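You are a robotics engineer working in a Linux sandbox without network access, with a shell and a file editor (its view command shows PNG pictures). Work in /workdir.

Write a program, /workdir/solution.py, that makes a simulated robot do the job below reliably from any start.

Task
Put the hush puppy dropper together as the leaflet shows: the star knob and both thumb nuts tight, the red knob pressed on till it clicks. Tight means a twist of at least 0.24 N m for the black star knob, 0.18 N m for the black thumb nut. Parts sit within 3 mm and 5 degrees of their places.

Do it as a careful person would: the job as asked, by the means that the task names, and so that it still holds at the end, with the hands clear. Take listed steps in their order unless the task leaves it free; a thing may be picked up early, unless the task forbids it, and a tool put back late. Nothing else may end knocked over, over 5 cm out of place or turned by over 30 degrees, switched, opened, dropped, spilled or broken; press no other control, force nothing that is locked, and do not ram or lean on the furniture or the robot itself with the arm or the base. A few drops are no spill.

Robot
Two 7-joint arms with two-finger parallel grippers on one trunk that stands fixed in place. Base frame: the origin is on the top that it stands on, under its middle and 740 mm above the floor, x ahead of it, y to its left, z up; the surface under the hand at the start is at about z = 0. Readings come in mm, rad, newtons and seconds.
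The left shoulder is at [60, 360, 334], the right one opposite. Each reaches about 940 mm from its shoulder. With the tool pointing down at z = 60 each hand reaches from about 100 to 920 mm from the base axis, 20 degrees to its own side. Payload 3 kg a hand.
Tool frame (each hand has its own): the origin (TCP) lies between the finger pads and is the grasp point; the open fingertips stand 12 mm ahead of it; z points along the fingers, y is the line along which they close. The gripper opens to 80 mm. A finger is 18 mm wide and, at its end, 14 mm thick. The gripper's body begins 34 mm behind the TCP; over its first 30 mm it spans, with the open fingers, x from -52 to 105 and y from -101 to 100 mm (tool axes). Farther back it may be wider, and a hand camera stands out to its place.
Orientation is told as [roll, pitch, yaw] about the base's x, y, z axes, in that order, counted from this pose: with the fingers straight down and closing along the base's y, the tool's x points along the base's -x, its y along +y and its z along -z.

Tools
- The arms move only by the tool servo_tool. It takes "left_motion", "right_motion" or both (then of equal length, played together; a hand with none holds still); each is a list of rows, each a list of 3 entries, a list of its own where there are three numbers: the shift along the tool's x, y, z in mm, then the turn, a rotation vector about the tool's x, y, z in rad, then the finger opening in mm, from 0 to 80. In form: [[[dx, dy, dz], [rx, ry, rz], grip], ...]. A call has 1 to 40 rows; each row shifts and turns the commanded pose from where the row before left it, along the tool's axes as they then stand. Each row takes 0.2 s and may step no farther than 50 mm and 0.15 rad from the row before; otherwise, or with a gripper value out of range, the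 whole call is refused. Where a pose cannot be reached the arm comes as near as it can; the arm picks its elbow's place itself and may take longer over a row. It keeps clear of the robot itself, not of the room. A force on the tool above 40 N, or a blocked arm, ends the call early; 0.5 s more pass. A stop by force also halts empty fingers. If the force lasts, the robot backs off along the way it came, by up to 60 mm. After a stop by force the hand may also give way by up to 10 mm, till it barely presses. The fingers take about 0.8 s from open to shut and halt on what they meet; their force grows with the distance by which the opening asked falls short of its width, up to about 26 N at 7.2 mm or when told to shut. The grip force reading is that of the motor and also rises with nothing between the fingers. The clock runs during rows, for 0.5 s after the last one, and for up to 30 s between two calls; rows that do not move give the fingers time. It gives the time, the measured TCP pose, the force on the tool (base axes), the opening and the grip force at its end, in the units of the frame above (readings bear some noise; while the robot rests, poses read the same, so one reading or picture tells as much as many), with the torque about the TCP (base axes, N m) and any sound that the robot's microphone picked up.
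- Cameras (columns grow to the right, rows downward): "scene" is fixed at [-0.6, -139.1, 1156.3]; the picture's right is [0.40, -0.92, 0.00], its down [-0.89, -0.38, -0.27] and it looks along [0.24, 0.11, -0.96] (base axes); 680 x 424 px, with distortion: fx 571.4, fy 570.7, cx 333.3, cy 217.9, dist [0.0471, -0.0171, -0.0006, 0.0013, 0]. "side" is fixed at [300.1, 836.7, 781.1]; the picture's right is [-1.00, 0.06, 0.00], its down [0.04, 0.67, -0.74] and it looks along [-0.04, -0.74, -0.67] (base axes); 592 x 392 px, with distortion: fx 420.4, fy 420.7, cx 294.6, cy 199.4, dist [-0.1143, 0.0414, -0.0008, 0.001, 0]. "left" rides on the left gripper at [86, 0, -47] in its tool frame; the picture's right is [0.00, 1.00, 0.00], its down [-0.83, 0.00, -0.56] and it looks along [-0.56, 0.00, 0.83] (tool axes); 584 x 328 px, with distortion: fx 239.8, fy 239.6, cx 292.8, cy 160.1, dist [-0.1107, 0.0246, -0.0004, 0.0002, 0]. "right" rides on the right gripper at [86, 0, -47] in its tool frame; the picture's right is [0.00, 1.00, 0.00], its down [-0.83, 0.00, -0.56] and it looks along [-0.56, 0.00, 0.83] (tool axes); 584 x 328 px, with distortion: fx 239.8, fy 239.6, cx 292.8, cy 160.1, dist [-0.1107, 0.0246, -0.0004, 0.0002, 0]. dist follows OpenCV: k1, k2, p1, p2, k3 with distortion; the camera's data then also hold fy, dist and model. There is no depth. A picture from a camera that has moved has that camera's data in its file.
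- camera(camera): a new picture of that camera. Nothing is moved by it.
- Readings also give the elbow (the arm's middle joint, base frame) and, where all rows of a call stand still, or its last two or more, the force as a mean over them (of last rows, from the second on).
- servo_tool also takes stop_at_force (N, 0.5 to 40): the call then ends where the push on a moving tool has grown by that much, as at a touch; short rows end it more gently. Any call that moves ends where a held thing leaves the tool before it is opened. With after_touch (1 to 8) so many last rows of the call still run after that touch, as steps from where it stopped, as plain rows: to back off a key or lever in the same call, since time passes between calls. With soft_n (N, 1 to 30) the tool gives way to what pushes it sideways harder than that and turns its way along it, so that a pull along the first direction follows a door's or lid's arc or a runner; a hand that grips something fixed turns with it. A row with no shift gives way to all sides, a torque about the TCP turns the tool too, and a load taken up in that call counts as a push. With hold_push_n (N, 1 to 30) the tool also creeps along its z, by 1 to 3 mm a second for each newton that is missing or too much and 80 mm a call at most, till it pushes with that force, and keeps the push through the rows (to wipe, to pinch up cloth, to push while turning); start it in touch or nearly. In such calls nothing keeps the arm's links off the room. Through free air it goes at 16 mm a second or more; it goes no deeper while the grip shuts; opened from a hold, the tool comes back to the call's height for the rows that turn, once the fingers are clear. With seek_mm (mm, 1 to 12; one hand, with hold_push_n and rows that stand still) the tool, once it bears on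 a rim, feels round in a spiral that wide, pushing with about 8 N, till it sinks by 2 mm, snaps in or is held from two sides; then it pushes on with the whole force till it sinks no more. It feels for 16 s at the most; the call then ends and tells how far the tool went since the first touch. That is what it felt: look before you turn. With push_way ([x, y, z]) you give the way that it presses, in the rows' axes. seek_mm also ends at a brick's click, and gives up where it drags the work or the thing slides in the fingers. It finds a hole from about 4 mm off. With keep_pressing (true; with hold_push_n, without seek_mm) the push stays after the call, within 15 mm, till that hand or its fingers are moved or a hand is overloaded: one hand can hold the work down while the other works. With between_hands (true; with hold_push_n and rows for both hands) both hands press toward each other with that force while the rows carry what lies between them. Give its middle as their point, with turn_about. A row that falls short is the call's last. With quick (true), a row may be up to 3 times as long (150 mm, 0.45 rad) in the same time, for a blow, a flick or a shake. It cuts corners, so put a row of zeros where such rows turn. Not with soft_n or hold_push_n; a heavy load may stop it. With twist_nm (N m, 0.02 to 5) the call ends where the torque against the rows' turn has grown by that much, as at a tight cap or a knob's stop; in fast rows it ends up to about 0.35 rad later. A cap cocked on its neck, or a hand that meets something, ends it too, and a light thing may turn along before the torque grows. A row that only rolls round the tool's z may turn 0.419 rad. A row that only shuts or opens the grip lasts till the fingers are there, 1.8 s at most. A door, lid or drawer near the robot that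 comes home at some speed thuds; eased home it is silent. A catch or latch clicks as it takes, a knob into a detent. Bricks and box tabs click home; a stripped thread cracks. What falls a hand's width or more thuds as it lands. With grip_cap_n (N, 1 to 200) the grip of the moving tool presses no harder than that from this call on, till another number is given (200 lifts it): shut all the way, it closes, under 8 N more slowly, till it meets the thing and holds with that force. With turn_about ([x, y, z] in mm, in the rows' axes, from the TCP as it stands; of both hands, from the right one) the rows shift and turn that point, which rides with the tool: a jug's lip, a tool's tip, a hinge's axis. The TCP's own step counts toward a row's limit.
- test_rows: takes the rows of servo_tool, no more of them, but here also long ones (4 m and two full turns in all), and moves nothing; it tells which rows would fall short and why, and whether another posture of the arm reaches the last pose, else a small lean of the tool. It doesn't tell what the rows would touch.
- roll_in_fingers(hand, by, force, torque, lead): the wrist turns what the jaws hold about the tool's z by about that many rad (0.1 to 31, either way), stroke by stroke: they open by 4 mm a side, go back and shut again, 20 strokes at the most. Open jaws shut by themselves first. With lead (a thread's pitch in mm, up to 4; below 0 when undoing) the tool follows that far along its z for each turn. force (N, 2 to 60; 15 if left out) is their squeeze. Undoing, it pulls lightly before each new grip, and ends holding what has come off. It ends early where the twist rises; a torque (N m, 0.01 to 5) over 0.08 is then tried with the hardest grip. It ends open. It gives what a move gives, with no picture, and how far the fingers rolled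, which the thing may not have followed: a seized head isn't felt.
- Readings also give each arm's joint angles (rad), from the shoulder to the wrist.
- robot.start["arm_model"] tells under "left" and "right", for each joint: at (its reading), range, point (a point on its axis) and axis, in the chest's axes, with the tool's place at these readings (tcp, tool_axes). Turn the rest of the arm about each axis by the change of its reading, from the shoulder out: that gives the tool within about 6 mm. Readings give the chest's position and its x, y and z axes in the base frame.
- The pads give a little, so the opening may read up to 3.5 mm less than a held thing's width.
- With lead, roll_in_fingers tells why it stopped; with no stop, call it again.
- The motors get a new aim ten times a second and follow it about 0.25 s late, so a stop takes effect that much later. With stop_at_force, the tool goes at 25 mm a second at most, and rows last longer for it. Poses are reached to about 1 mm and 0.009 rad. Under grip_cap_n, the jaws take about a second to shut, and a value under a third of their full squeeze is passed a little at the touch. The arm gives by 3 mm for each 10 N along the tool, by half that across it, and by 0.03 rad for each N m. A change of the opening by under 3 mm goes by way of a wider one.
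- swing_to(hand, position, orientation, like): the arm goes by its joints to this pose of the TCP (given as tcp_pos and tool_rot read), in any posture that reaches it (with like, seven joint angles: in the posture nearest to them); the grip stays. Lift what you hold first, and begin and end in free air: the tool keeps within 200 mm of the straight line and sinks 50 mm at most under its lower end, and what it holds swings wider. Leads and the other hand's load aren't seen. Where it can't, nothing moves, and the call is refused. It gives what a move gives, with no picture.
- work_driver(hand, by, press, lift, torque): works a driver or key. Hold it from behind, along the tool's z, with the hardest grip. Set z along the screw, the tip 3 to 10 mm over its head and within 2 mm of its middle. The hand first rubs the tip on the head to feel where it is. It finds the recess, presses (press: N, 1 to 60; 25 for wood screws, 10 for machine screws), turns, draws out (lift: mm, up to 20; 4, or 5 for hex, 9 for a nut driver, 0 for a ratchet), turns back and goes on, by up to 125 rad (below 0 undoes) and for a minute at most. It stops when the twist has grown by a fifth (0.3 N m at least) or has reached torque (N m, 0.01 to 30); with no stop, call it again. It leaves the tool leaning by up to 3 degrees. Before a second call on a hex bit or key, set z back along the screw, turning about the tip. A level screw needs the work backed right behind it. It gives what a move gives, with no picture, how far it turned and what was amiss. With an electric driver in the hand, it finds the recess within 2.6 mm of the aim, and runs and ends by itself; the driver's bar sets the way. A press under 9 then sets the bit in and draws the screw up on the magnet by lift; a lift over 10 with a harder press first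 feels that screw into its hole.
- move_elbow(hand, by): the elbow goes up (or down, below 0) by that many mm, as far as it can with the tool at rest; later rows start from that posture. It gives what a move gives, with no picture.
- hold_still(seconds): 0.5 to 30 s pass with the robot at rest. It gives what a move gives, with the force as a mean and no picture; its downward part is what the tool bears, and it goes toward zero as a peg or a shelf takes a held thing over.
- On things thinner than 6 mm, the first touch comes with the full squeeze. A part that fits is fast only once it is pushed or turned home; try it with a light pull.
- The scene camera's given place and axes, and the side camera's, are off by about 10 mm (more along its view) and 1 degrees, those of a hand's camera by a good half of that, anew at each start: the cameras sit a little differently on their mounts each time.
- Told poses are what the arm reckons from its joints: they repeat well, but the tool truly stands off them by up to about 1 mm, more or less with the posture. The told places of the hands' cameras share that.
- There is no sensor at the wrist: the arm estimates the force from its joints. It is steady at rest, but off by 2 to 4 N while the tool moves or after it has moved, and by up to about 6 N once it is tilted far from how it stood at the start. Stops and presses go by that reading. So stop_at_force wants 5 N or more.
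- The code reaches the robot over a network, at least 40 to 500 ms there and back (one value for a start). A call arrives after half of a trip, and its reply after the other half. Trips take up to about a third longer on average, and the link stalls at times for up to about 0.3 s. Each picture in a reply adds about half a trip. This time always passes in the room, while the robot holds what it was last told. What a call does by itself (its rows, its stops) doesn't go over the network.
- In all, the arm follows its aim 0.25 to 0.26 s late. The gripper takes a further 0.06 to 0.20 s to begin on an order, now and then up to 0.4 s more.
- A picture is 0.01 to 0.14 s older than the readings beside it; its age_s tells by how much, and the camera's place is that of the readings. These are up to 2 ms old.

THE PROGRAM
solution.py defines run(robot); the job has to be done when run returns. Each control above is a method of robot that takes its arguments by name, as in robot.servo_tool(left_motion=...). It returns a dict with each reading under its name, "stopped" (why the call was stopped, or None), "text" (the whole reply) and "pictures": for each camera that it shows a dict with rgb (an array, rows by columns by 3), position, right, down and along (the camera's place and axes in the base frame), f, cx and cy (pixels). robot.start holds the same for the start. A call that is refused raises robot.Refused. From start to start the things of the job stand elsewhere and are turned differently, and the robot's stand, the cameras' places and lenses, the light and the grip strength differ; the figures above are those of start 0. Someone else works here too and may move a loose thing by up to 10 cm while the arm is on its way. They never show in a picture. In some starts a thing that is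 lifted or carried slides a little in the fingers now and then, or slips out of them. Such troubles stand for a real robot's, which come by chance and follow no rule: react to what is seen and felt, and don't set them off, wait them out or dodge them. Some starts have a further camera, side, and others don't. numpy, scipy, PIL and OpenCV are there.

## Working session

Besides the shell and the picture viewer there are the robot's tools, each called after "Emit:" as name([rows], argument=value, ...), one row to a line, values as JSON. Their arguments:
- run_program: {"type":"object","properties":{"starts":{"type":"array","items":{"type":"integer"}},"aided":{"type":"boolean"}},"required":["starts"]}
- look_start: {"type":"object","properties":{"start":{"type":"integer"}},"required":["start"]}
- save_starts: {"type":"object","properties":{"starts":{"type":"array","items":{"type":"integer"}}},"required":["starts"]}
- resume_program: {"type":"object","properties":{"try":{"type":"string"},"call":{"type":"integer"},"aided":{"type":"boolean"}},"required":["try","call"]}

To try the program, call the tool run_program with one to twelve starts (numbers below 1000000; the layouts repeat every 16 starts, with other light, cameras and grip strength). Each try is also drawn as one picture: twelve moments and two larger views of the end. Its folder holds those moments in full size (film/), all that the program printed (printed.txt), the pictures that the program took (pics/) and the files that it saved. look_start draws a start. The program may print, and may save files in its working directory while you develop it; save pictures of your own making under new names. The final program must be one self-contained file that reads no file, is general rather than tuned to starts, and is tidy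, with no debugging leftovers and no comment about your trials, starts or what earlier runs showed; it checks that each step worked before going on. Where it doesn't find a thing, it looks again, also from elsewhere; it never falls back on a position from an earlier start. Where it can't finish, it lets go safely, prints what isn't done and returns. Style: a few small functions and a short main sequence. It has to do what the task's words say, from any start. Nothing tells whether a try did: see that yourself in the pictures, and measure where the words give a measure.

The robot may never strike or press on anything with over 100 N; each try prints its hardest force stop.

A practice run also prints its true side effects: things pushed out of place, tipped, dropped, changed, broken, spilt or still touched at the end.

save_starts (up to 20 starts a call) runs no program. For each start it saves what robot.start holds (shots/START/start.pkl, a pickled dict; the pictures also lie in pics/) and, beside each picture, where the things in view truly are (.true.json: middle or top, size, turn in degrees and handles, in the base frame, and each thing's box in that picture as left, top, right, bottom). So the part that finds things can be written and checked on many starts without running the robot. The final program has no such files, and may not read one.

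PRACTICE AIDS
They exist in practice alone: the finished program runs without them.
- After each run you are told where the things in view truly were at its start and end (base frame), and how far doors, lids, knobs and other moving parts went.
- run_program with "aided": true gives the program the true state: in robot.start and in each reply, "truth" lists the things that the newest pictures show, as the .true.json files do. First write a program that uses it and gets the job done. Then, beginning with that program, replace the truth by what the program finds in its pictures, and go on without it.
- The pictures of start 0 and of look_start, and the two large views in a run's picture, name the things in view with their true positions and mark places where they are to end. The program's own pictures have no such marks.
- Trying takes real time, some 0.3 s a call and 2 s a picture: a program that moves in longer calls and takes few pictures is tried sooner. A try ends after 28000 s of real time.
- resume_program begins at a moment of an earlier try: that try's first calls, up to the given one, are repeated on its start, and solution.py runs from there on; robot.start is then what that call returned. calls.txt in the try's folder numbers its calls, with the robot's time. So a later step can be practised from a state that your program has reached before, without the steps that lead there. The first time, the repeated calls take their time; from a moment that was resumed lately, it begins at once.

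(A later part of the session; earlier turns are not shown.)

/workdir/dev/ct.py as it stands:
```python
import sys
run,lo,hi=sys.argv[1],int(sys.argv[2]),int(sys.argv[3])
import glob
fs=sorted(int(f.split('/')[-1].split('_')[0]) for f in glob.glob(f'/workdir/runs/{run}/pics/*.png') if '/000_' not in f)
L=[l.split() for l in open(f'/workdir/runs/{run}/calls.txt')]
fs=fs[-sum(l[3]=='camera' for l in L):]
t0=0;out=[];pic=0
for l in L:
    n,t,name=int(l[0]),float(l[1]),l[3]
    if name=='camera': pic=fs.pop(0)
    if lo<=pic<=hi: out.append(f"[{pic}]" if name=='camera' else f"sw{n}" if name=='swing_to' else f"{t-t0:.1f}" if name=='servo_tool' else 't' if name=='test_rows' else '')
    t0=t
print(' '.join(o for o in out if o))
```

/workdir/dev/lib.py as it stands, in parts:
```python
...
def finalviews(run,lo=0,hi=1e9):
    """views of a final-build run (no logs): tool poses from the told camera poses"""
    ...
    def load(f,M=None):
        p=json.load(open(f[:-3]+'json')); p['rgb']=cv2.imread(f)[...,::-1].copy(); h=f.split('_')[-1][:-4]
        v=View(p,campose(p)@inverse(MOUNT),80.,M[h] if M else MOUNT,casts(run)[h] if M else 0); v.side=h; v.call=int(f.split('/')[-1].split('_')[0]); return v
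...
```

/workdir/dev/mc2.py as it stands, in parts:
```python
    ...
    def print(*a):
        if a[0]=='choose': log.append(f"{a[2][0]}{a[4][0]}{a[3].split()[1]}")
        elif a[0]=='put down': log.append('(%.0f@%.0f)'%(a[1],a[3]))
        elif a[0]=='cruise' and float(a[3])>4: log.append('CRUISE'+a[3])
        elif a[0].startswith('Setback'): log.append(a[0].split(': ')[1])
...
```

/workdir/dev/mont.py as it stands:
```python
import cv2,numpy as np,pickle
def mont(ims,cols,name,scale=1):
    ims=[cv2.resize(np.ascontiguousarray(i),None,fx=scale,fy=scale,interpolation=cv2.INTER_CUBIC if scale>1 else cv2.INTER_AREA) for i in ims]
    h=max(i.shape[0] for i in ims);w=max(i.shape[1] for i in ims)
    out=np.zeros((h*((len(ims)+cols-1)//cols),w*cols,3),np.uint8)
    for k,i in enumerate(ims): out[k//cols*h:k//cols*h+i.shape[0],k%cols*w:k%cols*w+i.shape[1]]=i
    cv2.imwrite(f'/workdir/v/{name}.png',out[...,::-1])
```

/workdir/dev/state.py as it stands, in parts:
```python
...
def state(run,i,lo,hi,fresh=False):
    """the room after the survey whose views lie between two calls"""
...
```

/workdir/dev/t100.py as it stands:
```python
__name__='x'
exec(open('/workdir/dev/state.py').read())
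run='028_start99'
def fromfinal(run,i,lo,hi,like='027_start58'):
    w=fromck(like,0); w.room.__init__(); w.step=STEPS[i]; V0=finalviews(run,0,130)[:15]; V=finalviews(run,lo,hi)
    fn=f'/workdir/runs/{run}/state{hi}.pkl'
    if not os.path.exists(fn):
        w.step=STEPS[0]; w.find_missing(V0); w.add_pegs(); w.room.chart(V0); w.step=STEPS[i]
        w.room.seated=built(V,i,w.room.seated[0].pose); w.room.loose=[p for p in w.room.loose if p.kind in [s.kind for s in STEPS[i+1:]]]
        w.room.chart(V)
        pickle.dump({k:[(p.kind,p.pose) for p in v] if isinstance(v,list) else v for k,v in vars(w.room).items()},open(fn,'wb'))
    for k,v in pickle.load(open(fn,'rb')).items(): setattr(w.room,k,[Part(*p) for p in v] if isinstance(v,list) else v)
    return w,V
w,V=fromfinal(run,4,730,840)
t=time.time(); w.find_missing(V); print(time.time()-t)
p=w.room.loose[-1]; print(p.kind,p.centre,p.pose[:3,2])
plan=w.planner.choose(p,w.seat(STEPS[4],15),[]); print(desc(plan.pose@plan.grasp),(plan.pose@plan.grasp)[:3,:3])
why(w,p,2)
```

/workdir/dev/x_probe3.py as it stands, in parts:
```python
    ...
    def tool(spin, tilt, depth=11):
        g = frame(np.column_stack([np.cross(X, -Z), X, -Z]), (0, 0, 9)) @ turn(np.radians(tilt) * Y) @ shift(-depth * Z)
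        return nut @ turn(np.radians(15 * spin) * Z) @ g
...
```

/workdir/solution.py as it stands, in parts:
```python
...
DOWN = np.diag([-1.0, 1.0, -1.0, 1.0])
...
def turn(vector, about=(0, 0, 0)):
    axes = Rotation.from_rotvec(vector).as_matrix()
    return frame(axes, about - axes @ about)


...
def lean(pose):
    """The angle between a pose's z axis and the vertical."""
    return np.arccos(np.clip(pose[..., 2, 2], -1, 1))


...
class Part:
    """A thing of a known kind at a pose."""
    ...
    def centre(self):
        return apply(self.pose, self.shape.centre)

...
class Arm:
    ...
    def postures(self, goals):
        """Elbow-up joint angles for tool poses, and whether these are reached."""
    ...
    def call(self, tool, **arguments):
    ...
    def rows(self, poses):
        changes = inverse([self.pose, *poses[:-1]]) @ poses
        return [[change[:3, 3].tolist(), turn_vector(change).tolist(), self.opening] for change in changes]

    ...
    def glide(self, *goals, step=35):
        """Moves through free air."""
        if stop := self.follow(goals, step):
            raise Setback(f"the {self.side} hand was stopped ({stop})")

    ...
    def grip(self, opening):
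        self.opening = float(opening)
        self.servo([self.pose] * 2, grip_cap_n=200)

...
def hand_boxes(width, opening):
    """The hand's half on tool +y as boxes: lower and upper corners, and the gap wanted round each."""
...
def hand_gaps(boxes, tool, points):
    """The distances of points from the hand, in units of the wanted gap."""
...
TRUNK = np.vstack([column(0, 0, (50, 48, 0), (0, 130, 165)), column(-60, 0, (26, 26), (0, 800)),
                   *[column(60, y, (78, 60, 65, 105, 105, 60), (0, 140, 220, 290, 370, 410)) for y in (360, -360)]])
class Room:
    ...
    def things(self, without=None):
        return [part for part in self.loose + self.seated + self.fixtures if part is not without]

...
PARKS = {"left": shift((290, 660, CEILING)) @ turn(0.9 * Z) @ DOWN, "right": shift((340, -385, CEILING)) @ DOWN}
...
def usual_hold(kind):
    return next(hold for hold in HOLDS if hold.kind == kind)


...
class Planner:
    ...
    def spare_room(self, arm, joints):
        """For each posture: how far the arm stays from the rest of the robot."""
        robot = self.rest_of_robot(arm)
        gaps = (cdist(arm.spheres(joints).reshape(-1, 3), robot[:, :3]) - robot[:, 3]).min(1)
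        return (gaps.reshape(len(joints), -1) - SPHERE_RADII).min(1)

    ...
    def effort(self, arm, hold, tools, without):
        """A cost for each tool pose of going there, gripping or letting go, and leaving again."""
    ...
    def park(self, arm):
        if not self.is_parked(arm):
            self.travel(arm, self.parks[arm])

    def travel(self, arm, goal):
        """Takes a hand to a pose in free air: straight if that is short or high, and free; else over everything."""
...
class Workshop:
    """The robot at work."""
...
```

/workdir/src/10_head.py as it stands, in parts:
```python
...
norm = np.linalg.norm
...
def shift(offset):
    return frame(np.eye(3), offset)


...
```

View /workdir/runs/032_start171/film.png

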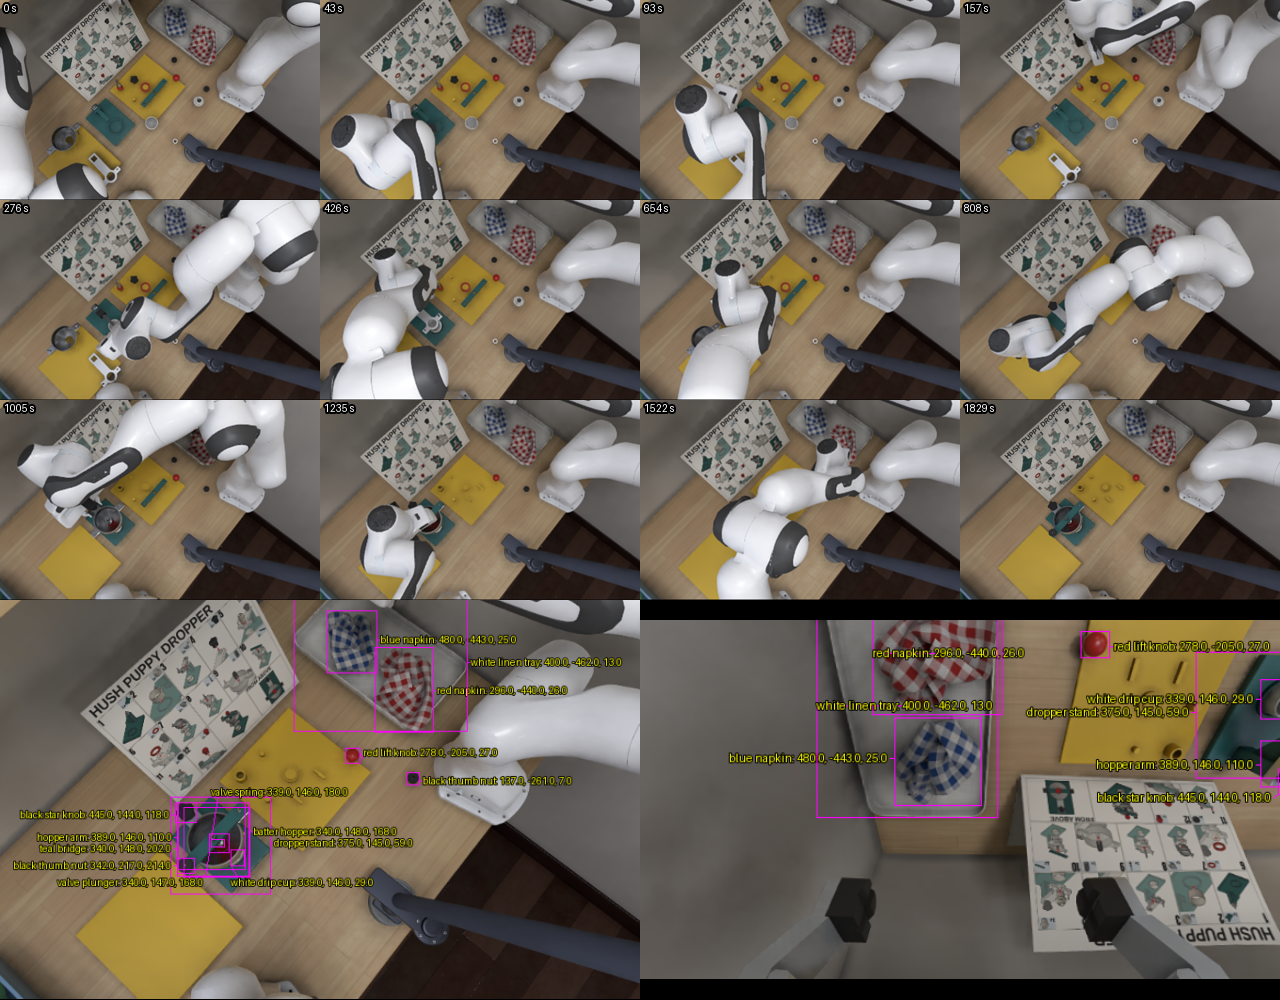

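```bash
cd /workdir && export OMP_NUM_THREADS=1 OPENBLAS_NUM_THREADS=1 && cat dev/state.py; cat dev/lib.py | head -80; python3 dev/ct.py 032_start171 700 1400; cat > dev/t110.py <<'E'
exec(open('/workdir/dev/lib.py').read())
for run in sys.argv[1:]:
    print(run)
    V=finalviews(run,130,3000); last=None
    for i,v in enumerate(V):
        p=(v.tool@shift(80*Z))[:3,3]
        if norm(p-(137,-261,12))<14:
            print(v.call,v.side,p.round(),'z',v.tool[:3,2].round(2),'x',v.tool[:3,0].round(2),'y',v.tool[:3,1].round(2))
E
python3 dev/t110.py 032_start171 031_start139 028_start107; ls -d runs/*_start{11,27,43,59}
```

```text
__name__='x'
exec(open('/workdir/dev/t48.py').read())
def state(run,i,lo,hi,fresh=False):
    """the room after the survey whose views lie between two calls"""
    w=fromck(run,i); fn=f'/workdir/runs/{run}/state{hi}.pkl'
    if fresh or not os.path.exists(fn):
        V=runviews(run,lo,hi); earlier,w.room.loose=[p for p in w.room.loose if p.kind!=STEPS[i].kind],[]; w.find_missing(V,earlier)
        for part in earlier:
            if w.lacking(part.kind) and not overlap(part,w.room.things()): w.room.loose.append(part)
        w.room.chart(V)
        pickle.dump({k:[(p.kind,p.pose) for p in v] if isinstance(v,list) else v for k,v in vars(w.room).items()},open(fn,'wb'))
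    for k,v in pickle.load(open(fn,'rb')).items(): setattr(w.room,k,[Part(*p) for p in v] if isinstance(v,list) else v)
    return w
def plot(w,marks=(),s=4):
    r=w.room; im=np.zeros(TABLE.shape[:2]+(3,),np.uint8); im[r.bare]=(150,120,80); im[r.floor>0]=(190,170,40)
    H=np.zeros(TABLE.shape[:2]); R=H.copy(); ij=tuple(((r.unseen-TABLE[0,0])[:,:2].T/CELL).round().astype(int)); np.maximum.at(H,ij,r.unseen[:,2]); np.maximum.at(R,ij,r.unseen[:,2]*(r.risk>1))
    H,R=(ndimage.maximum_filter(a,3) for a in (H,R)); im[H>0]=np.stack([R*.9,0*H+30,60+H*.7],-1)[H>0]
    im=cv2.resize(im,None,fx=s,fy=s,interpolation=cv2.INTER_NEAREST)
    px=lambda p:tuple((((np.asarray(p)-TABLE[0,0])[1::-1]/CELL+.5)*s).round().astype(int).tolist())
    for p in r.things():
        for q in p.skin: cv2.circle(im,px(q),0,(255,255,255))
    for q in r.leaflet: cv2.circle(im,px(q),1,(int(q[2]*.9),120,120))
    for q,c in marks: cv2.circle(im,px(q),4,c,-1)
    return im[::-1,::-1]
CASES=[('026_start58',4,595,702),('026_start65',7,700,802),('026_start68',7,813,915),('026_start63',11,1509,1606)]
def parts_cost(w,arm,hold,tool,part):
    r=w.room; boxes=low,high,wanted=hand_boxes(hold.width,hold.opening)
    corners=np.array([np.where(pick,low,high)*(1,side,1) for *pick,side in product((0,1),(0,1),(0,1),(1,-1))]); placed=apply(tool,corners)
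    fl=((placed[...,2]-r.lookup(r.floor,placed))/wanted).min(); g=hand_gaps(boxes,tool,r.obstacles(part))
    return dict(reach=w.planner.reaching(arm,tool[None])[0],floor=gap_cost(2*fl),wall=gap_cost((TABLE[-1,0,0]-placed[...,0].max())/20),solid=gap_cost(g.min()),unseen=r.risk[hand_gaps(boxes,tool,r.unseen)<1].sum())
def why(w,part,n=4):
    poses=part.pose@spins(part.kind)
    if part.kind in REVERSIBLE: poses=np.concatenate([poses,poses@turn(np.pi*X,part.shape.centre)])
    for hold in [h for h in HOLDS if h.kind==part.kind]:
        T=(poses@hold.grasps[0][:,None]).reshape(-1,4,4); T=T[lean(T)>1.9]; c=w.room.crowding(T,hold.width,hold.opening,part)
        for arm in w.arms:
            tot=c+np.minimum(w.planner.reaching(arm,T),300)
            for i in np.argsort(tot)[:n]: print(hold.width,arm.side,T[i,:3,3].round(),T[i,:3,2].round(1),{k:round(float(v),1) for k,v in parts_cost(w,arm,hold,T[i],part).items()},'effort %.1f'%w.planner.effort(arm,hold,T[i][None],part)[0])
import glob,pickle,sys,json,time,os
sys.path.insert(0,'/workdir/dev')
for _f in sorted(glob.glob('/workdir/src/*.py')): exec(compile(open(_f).read(),_f,'exec'))
from mont import mont
np.set_printoptions(precision=2,suppress=True,linewidth=200)
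exec(open('/workdir/dev/truth.py').read())
def toolpose(st,h): return frame(Rotation.from_euler('xyz',st[h+'_tool_rot']).as_matrix(),st[h+'_tcp_pos'])@DOWN
def campose(p): return frame(Rotation.from_matrix(np.column_stack([p['right'],p['down'],p['along']])).as_matrix(),p['position'])
def calls(run):
    f=open(f'/workdir/runs/{run}/calls.pkl','rb'); out=[]
    while True:
        try: out.append(pickle.load(f))
        except Exception: return out
def rawviews(run,cam=False,most=999):
    C=calls(run); fs=[f for f in sorted(glob.glob(f'/workdir/runs/{run}/pics/*.png'),key=lambda f:int(f.split('/')[-1].split('_')[0])) if '/000_' not in f]
    fs=fs[-sum(n=='camera' for n,k,r in C):]
    V=[]
    for i,(n,k,r) in enumerate(C):
        if isinstance(r,dict) and 'left_tcp_pos' in r: st=r
        if n=='camera' and len(V)<most:
            h=k['camera']; p=dict(r['pictures'][h]); f=fs.pop(0); assert h in f; p['rgb']=cv2.imread(f)[...,::-1].copy()
            v=View(p,campose(p)@inverse(MOUNT) if cam else toolpose(st,h),st[h+'_gripper_width'],MOUNT); v.side=h; v.call=i; V.append(v)
    return V
@cache
def casts(run):
    if os.environ.get('NOCAST'): return dict(left=0,right=0)
    out={}
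    for h in ('left','right'):
        fs=[f for f in sorted(glob.glob(f'/workdir/runs/{run}/pics/*_{h}.png'),key=lambda f:int(f.split('/')[-1].split('_')[0])) if '/000_' not in f][:7]
        out[h]=colour_cast([View(dict(rgb=cv2.imread(f)[...,::-1],f=1,cx=0,cy=0),np.eye(4),None,MOUNT) for f in fs]) if fs else 0
    return out
def loadviews(run,cam=False,n=14):
    V=rawviews(run,cam); fn=f'/workdir/runs/{run}/mount{int(cam)}.pkl'
    if os.path.exists(fn): M=pickle.load(open(fn,'rb'))
    else:
        M={h:calibrate([v for v in V[:15] if v.side==h][:n]) for h in {v.side for v in V}}
        pickle.dump(M,open(fn,'wb'))
    out=[]
    for v in V:
        w=View(v.picture,v.tool,v.opening,M[v.side],casts(run)[v.side]); w.side=v.side; w.call=v.call; out.append(w)
    return out
def overlay(v,parts,others=(),size=300,margin=1.15,crop=None):
    px=v.project(np.concatenate([p.skin for p in (crop or parts)])); c=(px.min(0)+px.max(0))/2; r=min(max(np.ptp(px,axis=0).max()/2*margin,12),300); s=size/2/r
    M=np.array([[s,0,size/2-s*c[0]],[0,s,size/2-s*c[1]]])
    im=cv2.warpAffine((255*(v.rgb/255.)**.75).astype(np.uint8),M,(size,size),flags=cv2.INTER_CUBIC)
    for p in parts:
        for q in v.outline(p,[*parts,*others])[1]: cv2.circle(im,tuple(np.round((q*s+M[:,2])*8).astype(int).tolist()),6,(0,255,0),-1,cv2.LINE_AA,3)
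    return im
def shottruth(start):
    T={}
    for f in glob.glob(f'/workdir/shots/*/pics/*.true.json'):
        if int(f.split('/')[3])%16==start%16:
            for t in json.load(open(f))['things']:
                if 'centre' in t and not any(n==t['name'] and norm(np.subtract(c,t['centre']))<12 for n,c in T): T[t['name'],tuple(t['centre'])]=t
    return list(T.values())
def desc(P):
    return f"{P[:3,3].round(1)} lean {np.degrees(lean(P)):.1f} yaw {np.degrees(np.arctan2(P[1,0],P[0,0])):.1f}"
def keeps(run):
    f=open(f'/workdir/runs/{run}/keep.pkl','rb'); out=[]
    while True:
        try: out.append(pickle.load(f))
        except Exception: return out
def runviews(run,lo=0,hi=1e9):
    """views of a harness run between two call numbers, with the run's own mounts"""
    C=calls(run); M={k[2]:k[3] for k in keeps(run) if k[1]=='mount'}
    fs=[f for f in sorted(glob.glob(f'/workdir/runs/{run}/pics/*.png'),key=lambda f:int(f.split('/')[-1].split('_')[0])) if '/000_' not in f]
    fs=fs[-sum(n=='camera' for n,k,r in C):]; V=[]
    for i,(n,k,r) in enumerate(C):
        if 'left_tcp_pos' in r: st=r
        if n=='camera':
            f=fs.pop(0); h=k['camera']
            if lo<=i<=hi:
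                p=dict(r['pictures'][h]); p['rgb']=cv2.imread(f)[...,::-1].copy(); v=View(p,toolpose(st,h),st[h+'_gripper_width'],M[h],casts(run)[h]); v.side=h; v.call=i; v.truth=truthparts(r.get('truth',[])); V.append(v)
    return V
def closeups(run,lo,hi,at,n=2,r=90,size=300):
    V=[v for v in runviews(run,lo,hi) if v.sees(np.array([at],float))[0]]; V=sorted(V,key=lambda v:norm(v.eye-at))[:n]
    class B: skin=np.array(at)+r*np.vstack([np.eye(3),-np.eye(3)])
    return [overlay(v,[],size=size,crop=[B]) for v in V]

def finalviews(run,lo=0,hi=1e9):
[700] 1.2 [703] 8.4 t 3.0 sw652 3.1 1.3 t 1.1 [714] t 1.5 [718] t 1.3 [722] 1.2 [725] t 1.5 2.9 1.5 1.5 1.8 [733] 1.4 t 3.3 sw681 3.0 t 1.0 [742] t 2.0 [746] 1.9 [749] 2.1 1.1 6.3 1.3 2.2 t 1.6 [759] t 2.1 [763] 1.2 [766] 3.3 t 3.1 sw713 3.1 1.3 t 1.1 [776] t 2.3 [780] t 1.3 [784] 1.2 [787] t 1.4 2.9 1.3 1.3 1.7 [795] 1.4 t 4.5 sw742 3.1 t 1.1 [805] t 1.3 [809] 1.9 [812] 2.2 1.3 4.8 1.3 2.1 t 1.6 [821] t 2.1 [825] 1.2 [828] 9.3 t 3.1 sw774 6.0 1.0 t 5.4 sw779 3.0 1.3 t 1.1 [844] t 1.4 [848] t 1.3 [852] 1.2 [855] t 1.5 2.9 1.5 1.5 1.9 [863] 1.2 t 4.0 sw808 3.1 0.9 t 1.1 [873] t 1.3 [877] 1.1 [880] 2.2 1.1 2.1 1.2 2.1 t 1.1 [890] t 1.4 [894] 1.2 [897] 3.3 t 3.1 sw841 3.0 1.0 0.8 3.1 1.5 1.7 2.9 1.2 3.0 0.8 1.3 3.7 1.3 2.9 0.8 1.7 2.9 1.3 3.0 0.9 1.4 3.0 1.3 2.9 0.9 1.5 2.9 1.2 2.9 0.9 1.3 3.0 1.3 2.9 0.9 1.3 2.9 1.3 2.8 0.9 1.3 2.9 1.3 2.9 0.8 1.3 3.3 1.3 2.9 1.0 1.3 1.1 1.4 0.9 0.9 1.3 2.2 1.5 0.9 0.9 1.3 2.5 1.2 2.1 t 1.1 [971] t 1.3 [975] 1.1 [978] 8.9 t 3.1 sw920 3.0 1.3 t 1.1 [988] t 1.5 [992] t 1.3 [996] 1.2 [999] t t t t t t t 1.7 t 1.4 [1011] t 1.6 [1016] t 1.3 [1020] 1.2 [1023] t t t t t 7.4 t 3.1 sw969 3.1 1.4 t 1.1 [1038] t 1.4 [1042] t 1.3 [1046] 1.1 [1049] t t t t t t t 7.7 t 3.0 sw997 3.0 1.3 t 1.1 [1066] t 1.5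 [1070] t 1.3 [1074] 1.2 [1077] t t t t t 1.7 t 1.5 [1088] t 1.5 [1092] t 1.4 [1096] 1.1 [1099] t t t t t 7.5 t 3.1 sw1044 3.1 1.5 t 1.1 [1114] t 1.5 [1118] t 1.3 [1122] 1.2 [1125] t t t t t t t 8.0 t 3.1 sw1072 3.1 1.9 t 1.4 [1142] t 1.5 [1146] t 1.2 [1150] 1.2 [1153] t t t t t 8.2 t 3.0 sw1098 3.0 1.7 t 1.1 [1169] t 1.5 [1173] t 1.3 [1177] 1.2 [1180] t t t t t t t 8.5 t 3.1 sw1126 3.0 1.3 t 1.1 [1197] t 1.5 [1201] t 1.3 [1205] 1.2 [1208] t t t t t 9.0 t 3.1 sw1152 3.1 1.3 t 1.1 [1224] t 1.5 [1228] t 1.3 [1232] 1.2 [1235] t t t t t t t 8.4 t 3.1 sw1180 3.1 1.3 t 1.1 [1252] t 1.5 [1256] t 1.2 [1260] 1.2 [1263] t t t t t 1.8 t 1.5 [1273] t 1.5 [1277] t 1.3 [1281] 1.2 [1284] t t t t t 8.6 t 3.1 sw1227 3.1 1.7 t 1.1 [1300] t 1.5 [1304] t 1.3 [1308] 1.2 [1311] t t t t t t 9.1 t 3.1 sw1254 3.1 1.8 t 1.5 [1327] t 1.7 [1331] t 1.3 [1335] 1.1 [1338] t t t t t 8.7 t 3.1 sw1280 3.1 1.5 t 1.1 [1353] t 1.5 [1357] t 1.7 [1361] 1.2 [1364] t 0.9 t 1.1 [1371] t 1.5 [1375] t 1.3 [1379] 1.1 [1382] t t t t t t t t t 1.1 [1394] t 1.5 [1398] t 1.3
032_start171
pads [0.08 0.89 0.54] 1234
pads [0.14 0.95 0.11] 1687
999 left [ 138. -259.   17.] z [-0.19 -0.32 -0.93] x [ 0.48  0.79 -0.38] y [ 0.86 -0.52  0.  ]
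1023 left [ 141. -258.   20.] z [-0.32 -0.18 -0.93] x [ 0.82  0.44 -0.37] y [ 0.48 -0.88  0.  ]
1049 left [ 138. -258.   19.] z [-0.01 -0.37 -0.93] x [ 0.02  0.93 -0.37] y [ 1.   -0.03  0.  ]
1077 left [ 139. -259.   19.] z [-0.21 -0.31 -0.93] x [ 0.51  0.78 -0.37] y [ 0.83 -0.55 -0.  ]
1099 left [ 141. -259.   21.] z [-0.34 -0.15 -0.93] x [ 0.85  0.37 -0.37] y [ 0.4  -0.92  0.  ]
1125 left [ 137. -257.   19.] z [-0.03 -0.37 -0.93] x [ 0.08  0.93 -0.37] y [ 1.   -0.08 -0.  ]
1153 left [ 140. -260.   21.] z [-0.34 -0.15 -0.93] x [ 0.85  0.38 -0.37] y [ 0.41 -0.91 -0.  ]
1180 left [ 145. -261.   17.] z [-0.7   0.08 -0.71] x [-0.7   0.08  0.71] y [ 0.11  0.99 -0.  ]
1208 left [ 139. -258.   20.] z [-0.22 -0.31 -0.93] x [ 0.53  0.76 -0.38] y [ 0.82 -0.57 -0.  ]
1235 left [ 137. -259.   18.] z [-0.04 -0.38 -0.93] x [ 0.1   0.92 -0.38] y [ 0.99 -0.11  0.  ]
1263 left [ 138. -259.   19.] z [-0.21 -0.31 -0.93] x [ 0.51  0.78 -0.38] y [ 0.84 -0.55 -0.  ]
1284 left [ 140. -259.   21.] z [-0.34 -0.15 -0.93] x [ 0.84  0.39 -0.37] y [ 0.42 -0.91 -0.  ]
1311 left [ 144. -261.   18.] z [-0.7  0.1 -0.7] x [-0.7   0.09  0.71] y [0.14 0.99 0.  ]
1338 left [ 141. -259.   21.] z [-0.35 -0.13 -0.93] x [ 0.86  0.34 -0.37] y [ 0.36 -0.93 -0.  ]
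1364 left [ 139. -257.   21.] z [ 0.04 -0.37 -0.93] x [-0.08  0.92 -0.37] y [1.   0.09 0.  ]
1382 left [ 137. -258.   18.] z [-0.   -0.37 -0.93] x [ 0.01  0.93 -0.37] y [ 1.   -0.01  0.  ]
1405 left [ 137. -258.   18.] z [ 0.   -0.37 -0.93] x [ 0.01  0.93 -0.37] y [ 1. -0.  0.]
031_start139
pads [0.28 0.17 0.71] 1024
pads [-0.03  0.36  0.91] 1996
995 left [ 139. -258.   17.] z [-0.19 -0.32 -0.93] x [ 0.48  0.8  -0.37] y [ 0.86 -0.51  0.  ]
028_start107
970 left [ 138. -261.   18.] z [-0.18 -0.33 -0.93] x [ 0.46  0.8  -0.38] y [ 0.87 -0.5   0.  ]
runs/007_start11
runs/008_start11
runs/009_start11
runs/015_start11
runs/016_start11
runs/020_start11
runs/021_start27
runs/022_start27
runs/023_start43
runs/024_start43
runs/026_start59
```

```bash
cd /workdir && cat dev/spy.py; cat dev/truth.py | head -30
```

```text
# ---- dev harness
import pickle as _pk, time as _tm, traceback as _tb, builtins as _bi
np.set_printoptions(precision=2, suppress=True, linewidth=220)
_LF = None
_NOW = [0, 0.0]
def print(*a):
    global _LF
    if _LF is None: _LF = open('log.txt', 'w')
    _LF.write(f'[{_NOW[0]} {_NOW[1]:.0f}] ' + ' '.join(map(str, a)) + '\n'); _LF.flush()
import os as _os
_START = int(_os.getcwd().split('start')[-1].split('_')[0]) if 'start' in _os.getcwd() else 0
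FACTOR = (1.6, 2.2)[_START % 2]
_CK = _pk.load(open(RESUME, 'rb')) if 'RESUME' in globals() else None
_LAST = {}
def _watch(r):
    for t in r['truth']:
        if 'centre' not in t or 'left_tcp_pos' not in r: continue
        c = np.array(t['centre'], float); n = t['name']; near = min(norm(c - r[h + '_tcp_pos']) for h in ('left', 'right'))
        old = _LAST.setdefault(n, [])
        if 'nut' in n: continue
        if not old: old.append(c)
        i = int(np.argmin([norm(c - o) for o in old]))
        if norm(c - old[i]) > 5 and near > 75: print('MOVED', n, old[i], '->', c, 'tilt', t.get('tilt'), 'hand', round(near))
        if norm(c - old[i]) > 5: old[i] = c
_STEP = [0]
def _assemble(self, step, _f=Workshop.assemble):
    i = _STEP[0]; _STEP[0] += 1
    if _CK and i == 0:
        for arm, m, c in zip(self.arms, _CK['mounts'], _CK.get('casts', (0, 0))): arm.mount, arm.cast = m, c
        for k, v in _CK['room'].items(): setattr(self.room, k, [Part(*p) for p in v] if isinstance(v, list) else v)
    elif i == 0: self.survey()
    if _CK and i < _CK['step'] or i in globals().get('SKIP', ()): return
    _pk.dump(dict(step=i, call=_NOW[0], mounts=[a.mount for a in self.arms], casts=[a.cast for a in self.arms], readings={k: v for k, v in self.arms[0].readings.items() if k != 'pictures'},
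                  room={k: [(p.kind, p.pose) for p in v] if isinstance(v, list) else v for k, v in vars(self.room).items()}), open(f'ck{i}.pkl', 'wb'))
    print('=====', i, step.kind); _f(self, step)
Workshop.assemble = _assemble
class _Spy:
    def __init__(s, robot):
        s._r = robot; s.start = {**(_CK['readings'] if _CK else {}), **robot.start}; s.Refused = robot.Refused; s._f = open('calls.pkl', 'wb'); s.truth = robot.start.get('truth')
        s._put('start', {}, robot.start)
    def _put(s, name, k, r):
        if isinstance(r, dict):
            if r.get('truth'):
                _watch(r); s.truth = r['truth']; names = {t['name'] for t in s.truth}; _TRUTH[0] = [t for t in (_TRUTH[0] or []) if t['name'] not in names] + s.truth
            r = dict(r); r['pictures'] = {c: {a: b for a, b in p.items() if a != 'rgb'} for c, p in r.get('pictures', {}).items()}
        _pk.dump((name, k, r), s._f); s._f.flush()
    def __getattr__(s, name):
        def f(**k):
            _NOW[0] += 1
            if _NOW[1] > globals().get('LIMIT', 2600): raise RuntimeError('dev time limit')
            try: r = getattr(s._r, name)(**k)
            except s.Refused as e:
                _NOW[0] -= 1; print('REFUSED', name, str(e)[:90], np.round(k.get('position', 0))); raise
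            _NOW[1] = r.get('time_s', _NOW[1])
            if r.get('stopped'): print('STOP', name, r['stopped'][:150])
            for key in r:
                if key == 'heard' or 'leant' in key: print('NOTE', key, r[key])
            s._put(name, k, r); return r
        return f
def run(robot, _run=run):
    t, c = _tm.time(), _tm.process_time()
    try: _run(_Spy(robot))
    except Exception: print(_tb.format_exc()); _bi.print(_tb.format_exc()[-100:])
    import resource
    print('END wall', round(_tm.time() - t), 'cpu', round(_tm.process_time() - c), 'MB', resource.getrusage(0).ru_maxrss // 1024)

_NAMES={'dropper stand':'stand','white drip cup':'cup','hopper arm':'arm','white nozzle':'nozzle','red sealing ring':'ring','batter hopper':'hopper','valve plunger':'plunger','valve spring':'spring','teal bridge':'bridge','black star knob':'star knob','black thumb nut':'thumb nut','red lift knob':'red knob'}
_MID={'stand':(0,35,58.5),'arm':(0,49.5,22),'cup':(0,0,13),'nozzle':(0,0,28),'ring':(0,0,2.5),'hopper':(0,0,51.5),'plunger':(0,0,64),'spring':(0,0,16.2),'bridge':(0,0,5),'star knob':(0,0,14),'thumb nut':(0,0,7),'red knob':(0,0,18.6)}
def truthparts(things):
    out=[]
    for t in things:
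        if t['name'] in _NAMES:
            k=_NAMES[t['name']]; p=Part(k,shift(t['centre'])@turn(Z*np.radians(t.get('yaw',0)))@shift(-np.array(_MID[k]))); p.tilt=t.get('tilt',0); p.mid=np.array(t['centre'],float); out.append(p)
    return out
_TRUTH=[None]
def versus(part):
    s=f"at {part.pose[:3,3].round(1)} lean {np.degrees(lean(part.pose)):.1f}"
    P=[p for p in truthparts(_TRUTH[0] or []) if p.kind==part.kind]
    if P:
        m=apply(part.pose,_MID[part.kind]); p=min(P,key=lambda p:norm(p.mid-m)); s+=f" | err {(m-p.mid).round(1)} tilt {p.tilt:.0f}"
    return s
def said(reply):
    return ' / '.join(l for l in reply['text'].split('\n') if not l.startswith(('left','right','chest','time_s')))[:400]
def keep(*a):
    if '_NOW' in globals():
        with open('keep.pkl','ab') as f: _pk.dump((_NOW[0],*a),f)
def probe(tag,arm,part):
    P=[t for t in _TRUTH[0] or [] if _NAMES.get(t['name'])==part.kind]
    t=min(P,key=lambda t:norm(t['centre']-part.centre)) if P else {}
    H=[(t['yaw'],t['tilt']) for t in _TRUTH[0] or [] if t['name'] in('batter hopper',)]
    print('P',tag,arm.pose[:3,3],'q7 %.2f'%arm.reading('joint angles')[6],'yaw %.0f'%np.degrees(arm.reading('tool_rot')[2]),'w',arm.width,arm.reading('ft_force'),arm.reading('wrist_torque')[2],'|',*[t.get(k) for k in('centre','yaw','tilt')],*H)
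def staircase(arm,part,grasp):
    about=inverse(grasp)[:3,3]
    for T in globals().get('STAIRS',(0.45,)):
        arm.grip(arm.hold.opening); arm.roll(arm.reading('joint angles')[6]-0.5,0,about); arm.grip(0); probe('pre',arm,part)
```

```bash
cd /workdir && cat > dev/p_reach.py <<'E'

import pickle
def run(robot):
    w = Workshop(robot); L, R = w.arms
    nut = Part("thumb nut", shift((137, -261, 0))); hold = usual_hold("thumb nut")
    def tool(heading, tilt, depth=7, at=(137, -261, 9)):
        return shift(at) @ turn(np.radians(heading) * Z) @ DOWN @ turn(np.radians(tilt) * Y) @ shift(-depth * Z)
    w.planner.park(R)
    out = []
    def ask(tag, T):
        text = L.call("test_rows", left_motion=L.rows([T @ shift(-80 * Z), T]))["text"]
        out.append((tag, T, text, L.joints, R.joints)); return text
    for h0, t0, heads, tilts in ((240, 22, range(180, 301, 15), (15, 22, 30, 38, 45)), (45, -38, range(0, 91, 15), (-30, -38, -45, -52, -60))):
        for sign in (1, -1):
            T = tool(h0, sign * t0)
            if T[0, 2] < 0: break
        try:
            w.travel(L, shift(200 * Z) @ T @ shift(-160 * Z)); L.glide(T @ shift(-160 * Z)); L.glide(T @ shift(-100 * Z))
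        except Setback as e: print(e); continue
        for opening in (80, 38):
            L.grip(opening)
            for t in tilts:
                print(opening, t, ''.join('Y' if 'every row' in ask((opening, h, sign * t), tool(h, sign * t)) else '.' for h in heads))
    pickle.dump((out, robot.start["arm_model"], robot.start["chest position"]), open('out.pkl', 'wb'))
    for o in out[:80:16]: print(o[0], o[2][:400])
E
cat src/*.py dev/p_reach.py | grep -v '# dev$' > solution.py; python3 -c "import ast;ast.parse(open('solution.py').read())"
```

```text
(no output)
```

Emit:
run_program(starts=[171], aided=true)

```text
start 171: the program ran to its end; ended at 73 s after 184 calls; force stops 0; side effects: none; picture: runs/033_start171/film.png
truly, at the start (base frame, mm): dropper stand middle [374.0, 145.0, 59.0], turned -91.0 degrees; white drip cup middle [226.0, 32.0, 21.0], turned 167.0 degrees; hopper arm middle [259.0, 311.0, 30.0], turned -94.0 degrees; white nozzle middle [128.0, -179.0, 28.0], turned 107.0 degrees; red sealing ring middle [360.0, -80.0, 19.0], turned -90.0 degrees; batter hopper middle [453.0, 319.0, 60.0], turned 87.0 degrees; valve plunger middle [445.0, 0.0, 72.0], turned -90.0 degrees; valve spring middle [95.0, 27.0, 16.0], turned 0.0 degrees; teal bridge middle [310.0, -85.0, 21.0], turned -90.0 degrees; black star knob middle [421.0, -72.0, 22.0], turned 10.0 degrees; black thumb nut middle [346.0, -278.0, 7.0], turned -175.0 degrees; black thumb nut middle [137.0, -261.0, 7.0], turned 137.0 degrees; red lift knob middle [277.0, -205.0, 27.0], turned 96.0 degrees; dropper leaflet middle [608.0, -72.0, 133.0], turned -92.0 degrees; blue napkin middle [480.0, -443.0, 25.0], its own corners [[474.0, -481.0, 5.0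], [546.0, -498.0, 11.0], [532.0, -482.0, 34.0], [450.0, -382.0, 5.0]], 23% lying open; yellow peg board middle [350.0, -85.0, 14.0], turned -90.0 degrees
truly, at the end (base frame, mm): dropper stand middle [374.0, 145.0, 59.0], turned -91.0 degrees; white drip cup middle [226.0, 32.0, 21.0], turned 167.0 degrees; hopper arm middle [259.0, 311.0, 30.0], turned -94.0 degrees; white nozzle middle [128.0, -179.0, 28.0], turned 107.0 degrees; red sealing ring middle [360.0, -80.0, 19.0], turned -90.0 degrees; batter hopper middle [453.0, 319.0, 60.0], turned 87.0 degrees; valve plunger middle [445.0, 0.0, 72.0], turned -90.0 degrees; valve spring middle [95.0, 27.0, 16.0], turned 0.0 degrees; teal bridge middle [310.0, -85.0, 21.0], turned -90.0 degrees; black star knob middle [421.0, -72.0, 22.0], turned 10.0 degrees; black thumb nut middle [346.0, -278.0, 7.0], turned -175.0 degrees; black thumb nut middle [137.0, -261.0, 7.0], turned 137.0 degrees; red lift knob middle [277.0, -205.0, 27.0], turned 96.0 degrees; yellow peg board middle [350.0, -85.0, 14.0], turned -90.0 degrees; red napkin middle [296.0, -440.0, 26.0], its own corners [[309.0, -447.0, 14.0], [371.0, -493.0, 14.0], [275.0, -428.0, 43.0], [189.0, -378.0, 1.0]], 30% lying open; white linen tray middle [400.0, -462.0, 13.0], turned 0.0 degrees
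80 15 .........
80 22 .........
80 30 ...YY....
80 38 .YYYYYY..
80 45 .YYYYYY..
38 15 .........
38 22 .........
38 30 ...YY....
38 38 .YYYYYY..
38 45 .YYYYYY..
80 -30 .......
80 -38 .......
80 -45 .......
80 -52 .YYYYYY
80 -60 YYYYYY.
38 -30 .......
38 -38 .......
38 -45 .......
38 -52 YYYYYYY
38 -60 YYYYYY.
(80, 180, -15) left hand would fall short: row 1, 2 (row 1: the arm would meet the robot's body; short by 5.0 mm and 0.14 rad; no clear posture reaches the last pose from here)
(80, 285, -22) left hand would fall short: row 2 (row 2: the arm would meet the robot's body; short by 74.0 mm and 0.0 rad; no clear posture reaches the last pose from here)
(80, 255, -38) every row is in reach
(38, 225, -15) left hand would fall short: row 2 (row 2: the arm would meet the robot's body; short by 66.0 mm and 0.0 rad; no clear posture reaches the last pose from here; it does with the tool turned by [-0.506, 0.017, 0.087] rad about the base axes)
(38, 195, -30) left hand would fall short: row 2 (row 2: the arm would meet the robot's body; short by 10.0 mm and 0.0 rad; no clear posture reaches the last pose from here; it does with the tool turned by [-0.227, -0.052, 0.122] rad about the base axes)
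```

```bash
cd /workdir && cp dev/old/solution_031.py solution.py && export OMP_NUM_THREADS=1 OPENBLAS_NUM_THREADS=1 && nproc && cat > dev/t111.py <<'E'
__name__='x'
exec(open('/workdir/dev/state.py').read())
src=open('/workdir/dev/t100.py').read(); exec(src[src.index('def fromfinal'):src.index('w,V=fromfinal(run')])
w,V=fromfinal('032_start171',10,885,1000)
part=Part('thumb nut',shift((137,-261,0))); w.room.loose.append(part)
print([(p.kind,p.centre.round()) for p in w.room.things()])
out,model,chest=pickle.load(open('/workdir/runs/033_start171/out.pkl','rb'))
L=w.arms[0]; hold=usual_hold('thumb nut')
if __name__=='x' and len(sys.argv)<2:
  for tag,T,text,jl,jr in out:
    if tag[0]!=80: continue
    q,ok=L.postures(T[None]); g=hand_gaps(hand_boxes(hold.width,hold.opening),T,TRUNK).min()
    import re
    m=re.findall(r'short by ([\d.]+) mm and ([\d.]+)',text)
    if tag[1] in (195,210,225,240,255,270,285,15,45,75): print(tag[1:], 'OK ' if 'every' in text else 'no ', m, 'spare %.0f handgap %.2f effort %.1f'%(w.planner.spare_room(L,q)[0],g,w.planner.effort(L,hold,T[None],part)[0]))
  print(jr, w.arms[1].postures(PARKS['right'][None])[0], model['right']['point'][:2], chest)
  for g,c in zip(*hold.grasps):
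    if lean(g)>2: print(round(np.degrees(np.pi-lean(g))), g[:3,3].round(1), round(c,2), end=' | ')
E
time python3 dev/t111.py
```

```text
1
found stand 0.67 at [339.6 145.9   0.5] lean 0.0
found bridge 0.82 at [310.6 -84.9  16.6] lean 0.0
found arm 0.74 at [210.4 314.9   8.9] lean 0.0
found hopper 0.61 at [453.9 319.2   9. ] lean 0.0
found ring 0.76 at [360.  -80.6  16.7] lean 0.0
found plunger 0.67 at [445.   -0.1  10.3] lean 0.0
found red knob 0.85 at [ 277.2 -204.4    8.8] lean 0.0
found cup 0.86 at [226.6  31.9   8.6] lean 0.0
found nozzle 0.74 at [ 128.6 -179.     0.6] lean 0.0
found thumb nut 0.87 at [ 347.1 -277.6   -0.2] lean 0.0
found thumb nut 0.88 at [ 138.1 -260.7    0.2] lean 0.0
found star knob 0.80 at [421.2 -72.    8.7] lean 0.0
found spring 0.96 at [95.3 26.9  0.9] lean 0.0
[('red knob', array([ 277., -204.,   29.])), ('thumb nut', array([ 137., -261.,    8.])), ('stand', array([386., 148.,  19.])), ('cup', array([340., 148.,  26.])), ('arm', array([380., 148.,  97.])), ('star knob', array([445., 147., 121.])), ('nozzle', array([340., 148., 100.])), ('ring', array([340., 148., 115.])), ('hopper', array([340., 148., 166.])), ('plunger', array([340., 148., 152.])), ('spring', array([340., 148., 182.])), ('bridge', array([340., 148., 202.])), ('thumb nut', array([340.,  79., 216.])), ('pegs', array([390., -41.,  15.]))]
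(195, -15) no  [('2.0', '0.052')] spare -24 handgap 0.98 effort 21.6
(210, -15) no  [('80.0', '0.0')] spare -21 handgap 1.53 effort 13.9
(225, -15) no  [('66.0', '0.0')] spare -20 handgap 1.98 effort 12.7
(240, -15) no  [('67.0', '0.0')] spare -20 handgap 1.93 effort 12.7
(255, -15) no  [('80.0', '0.0')] spare -21 handgap 1.61 effort 14.2
(270, -15) no  [('81.0', '0.017')] spare -24 handgap 0.98 effort 28.9
(285, -15) no  [('4.0', '0.105')] spare -39 handgap 0.00 effort inf
(195, -22) no  [('40.0', '0.0')] spare -13 handgap 1.75 effort 10.3
(210, -22) no  [('34.0', '0.0')] spare -9 handgap 2.36 effort inf
(225, -22) no  [('24.0', '0.0')] spare -7 handgap 2.89 effort inf
(240, -22) no  [('25.0', '0.0')] spare -7 handgap 2.83 effort 6.5
(255, -22) no  [('34.0', '0.0')] spare -9 handgap 2.34 effort 7.2
(270, -22) no  [('40.0', '0.0')] spare -13 handgap 1.72 effort 9.6
(285, -22) no  [('74.0', '0.0')] spare -32 handgap 0.00 effort inf
(195, -30) no  [('10.0', '0.0')] spare -3 handgap 2.62 effort inf
(210, -30) no  [('6.0', '0.0')] spare 4 handgap 3.36 effort inf
(225, -30) OK  [] spare 7 handgap 3.90 effort inf
(240, -30) OK  [] spare 7 handgap 3.84 effort inf
(255, -30) no  [('6.0', '0.0')] spare 4 handgap 3.24 effort inf
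(270, -30) no  [('10.0', '0.0')] spare -4 handgap 2.57 effort inf
(285, -30) no  [('55.0', '0.0')] spare -24 handgap 0.46 effort inf
(195, -38) OK  [] spare 5 handgap 3.52 effort inf
(210, -38) OK  [] spare 17 handgap 4.36 effort inf
(225, -38) OK  [] spare 20 handgap 4.99 effort inf
(240, -38) OK  [] spare 20 handgap 4.96 effort inf
(255, -38) OK  [] spare 17 handgap 4.31 effort inf
(270, -38) OK  [] spare 3 handgap 3.47 effort inf
(285, -38) no  [('45.0', '0.0')] spare -15 handgap 0.98 effort inf
(195, -45) OK  [] spare 11 handgap 4.30 effort inf
(210, -45) OK  [] spare 26 handgap 5.18 effort inf
(225, -45) OK  [] spare 29 handgap 5.56 effort inf
(240, -45) OK  [] spare 29 handgap 5.54 effort inf
(255, -45) OK  [] spare 7 handgap 5.16 effort inf
(270, -45) OK  [] spare -5 handgap 2.97 effort inf
(285, -45) no  [('39.0', '0.0')] spare -34 handgap 1.59 effort inf
(15, 30) no  [('55.0', '0.0')] spare -46 handgap 0.04 effort inf
(45, 30) no  [('55.0', '0.0')] spare -55 handgap 0.00 effort inf
(75, 30) no  [('55.0', '0.0')] spare -51 handgap 0.00 effort inf
(15, 38) no  [('40.0', '0.0')] spare -37 handgap 0.98 effort inf
(45, 38) no  [('35.0', '0.0')] spare -42 handgap 0.74 effort inf
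(75, 38) no  [('39.0', '0.0')] spare -40 handgap 0.51 effort inf
(15, 45) no  [('16.0', '0.0')] spare -27 handgap 1.72 effort inf
(45, 45) no  [('12.0', '0.0')] spare -29 handgap 2.06 effort inf
(75, 45) no  [('16.0', '0.0')] spare -29 handgap 1.66 effort inf
(15, 52) OK  [] spare -17 handgap 2.96 effort inf
(45, 52) OK  [] spare -17 handgap 3.65 effort inf
(75, 52) OK  [] spare -21 handgap 3.07 effort inf
(15, 60) OK  [] spare -5 handgap 4.52 effort inf
(45, 60) OK  [] spare -2 handgap 5.60 effort inf
(75, 60) OK  [] spare -11 handgap 4.91 effort inf
[-0.08 -0.92 -0.01  2.69 -0.    1.36 -0.09] [[-0.09 -0.91  0.    2.68 -0.    1.37 -0.09]] [[60.0, -360.0, 0.0], [60.0, -360.0, 0.0]] [-0.3, -0.1, 334.0]
60 [ 0.   4.3 11.5] 2.09 | 60 [ 0.   6.1 12.5] 2.39 | 60 [ 0.   7.8 13.5] 2.69 | 60 [ 0.   9.5 14.5] 2.99 | 45 [ 0.   3.5 12.5] 1.57 | 45 [ 0.   4.9 13.9] 1.87 | 45 [ 0.   6.4 15.4] 2.17 | 45 [ 0.   7.8 16.8] 2.47 | 30 [ 0.   2.5 13.3] 1.05 | 30 [ 0.   3.5 15.1] 1.35 | 30 [ 0.   4.5 16.8] 1.65 | 30 [ 0.   5.5 18.5] 1.95 | 15 [ 0.   1.3 13.8] 0.52 | 15 [ 0.   1.8 15.8] 0.82 | 15 [ 0.   2.3 17.7] 1.12 | 15 [ 0.   2.8 19.6] 1.42 | 0 [ 0.  0. 14.] 0.0 | 0 [ 0.  0. 16.] 0.3 | 0 [ 0.  0. 18.] 0.6 | 0 [ 0.  0. 20.] 0.9 | 15 [ 0.  -1.3 13.8] 0.52 | 15 [ 0.  -1.8 15.8] 0.82 | 15 [ 0.  -2.3 17.7] 1.12 | 15 [ 0.  -2.8 19.6] 1.42 | 30 [ 0.  -2.5 13.3] 1.05 | 30 [ 0.  -3.5 15.1] 1.35 | 30 [ 0.  -4.5 16.8] 1.65 | 30 [ 0.  -5.5 18.5] 1.95 | 45 [ 0.  -3.5 12.5] 1.57 | 45 [ 0.  -4.9 13.9] 1.87 | 45 [ 0.  -6.4 15.4] 2.17 | 45 [ 0.  -7.8 16.8] 2.47 | 60 [ 0.  -4.3 11.5] 2.09 | 60 [ 0.  -6.1 12.5] 2.39 | 60 [ 0.  -7.8 13.5] 2.69 | 60 [ 0.  -9.5 14.5] 2.99 | 38 [ 0.   3.1 12.9] 1.33 | 38 [ 0.   4.3 14.5] 1.63 | 38 [ 0.   5.5 16.1] 1.93 | 38 [ 0.   6.8 17.7] 2.23 | 22 [ 0.   1.9 13.6] 0.77 | 22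 [ 0.   2.6 15.5] 1.07 | 22 [ 0.   3.4 17.3] 1.37 | 22 [ 0.   4.1 19.2] 1.67 | 22 [ 0.  -1.9 13.6] 0.77 | 22 [ 0.  -2.6 15.5] 1.07 | 22 [ 0.  -3.4 17.3] 1.37 | 22 [ 0.  -4.1 19.2] 1.67 | 38 [ 0.  -3.1 12.9] 1.33 | 38 [ 0.  -4.3 14.5] 1.63 | 38 [ 0.  -5.5 16.1] 1.93 | 38 [ 0.  -6.8 17.7] 2.23 | 
real	0m21.631s
user	0m22.029s
sys	0m0.422s
```

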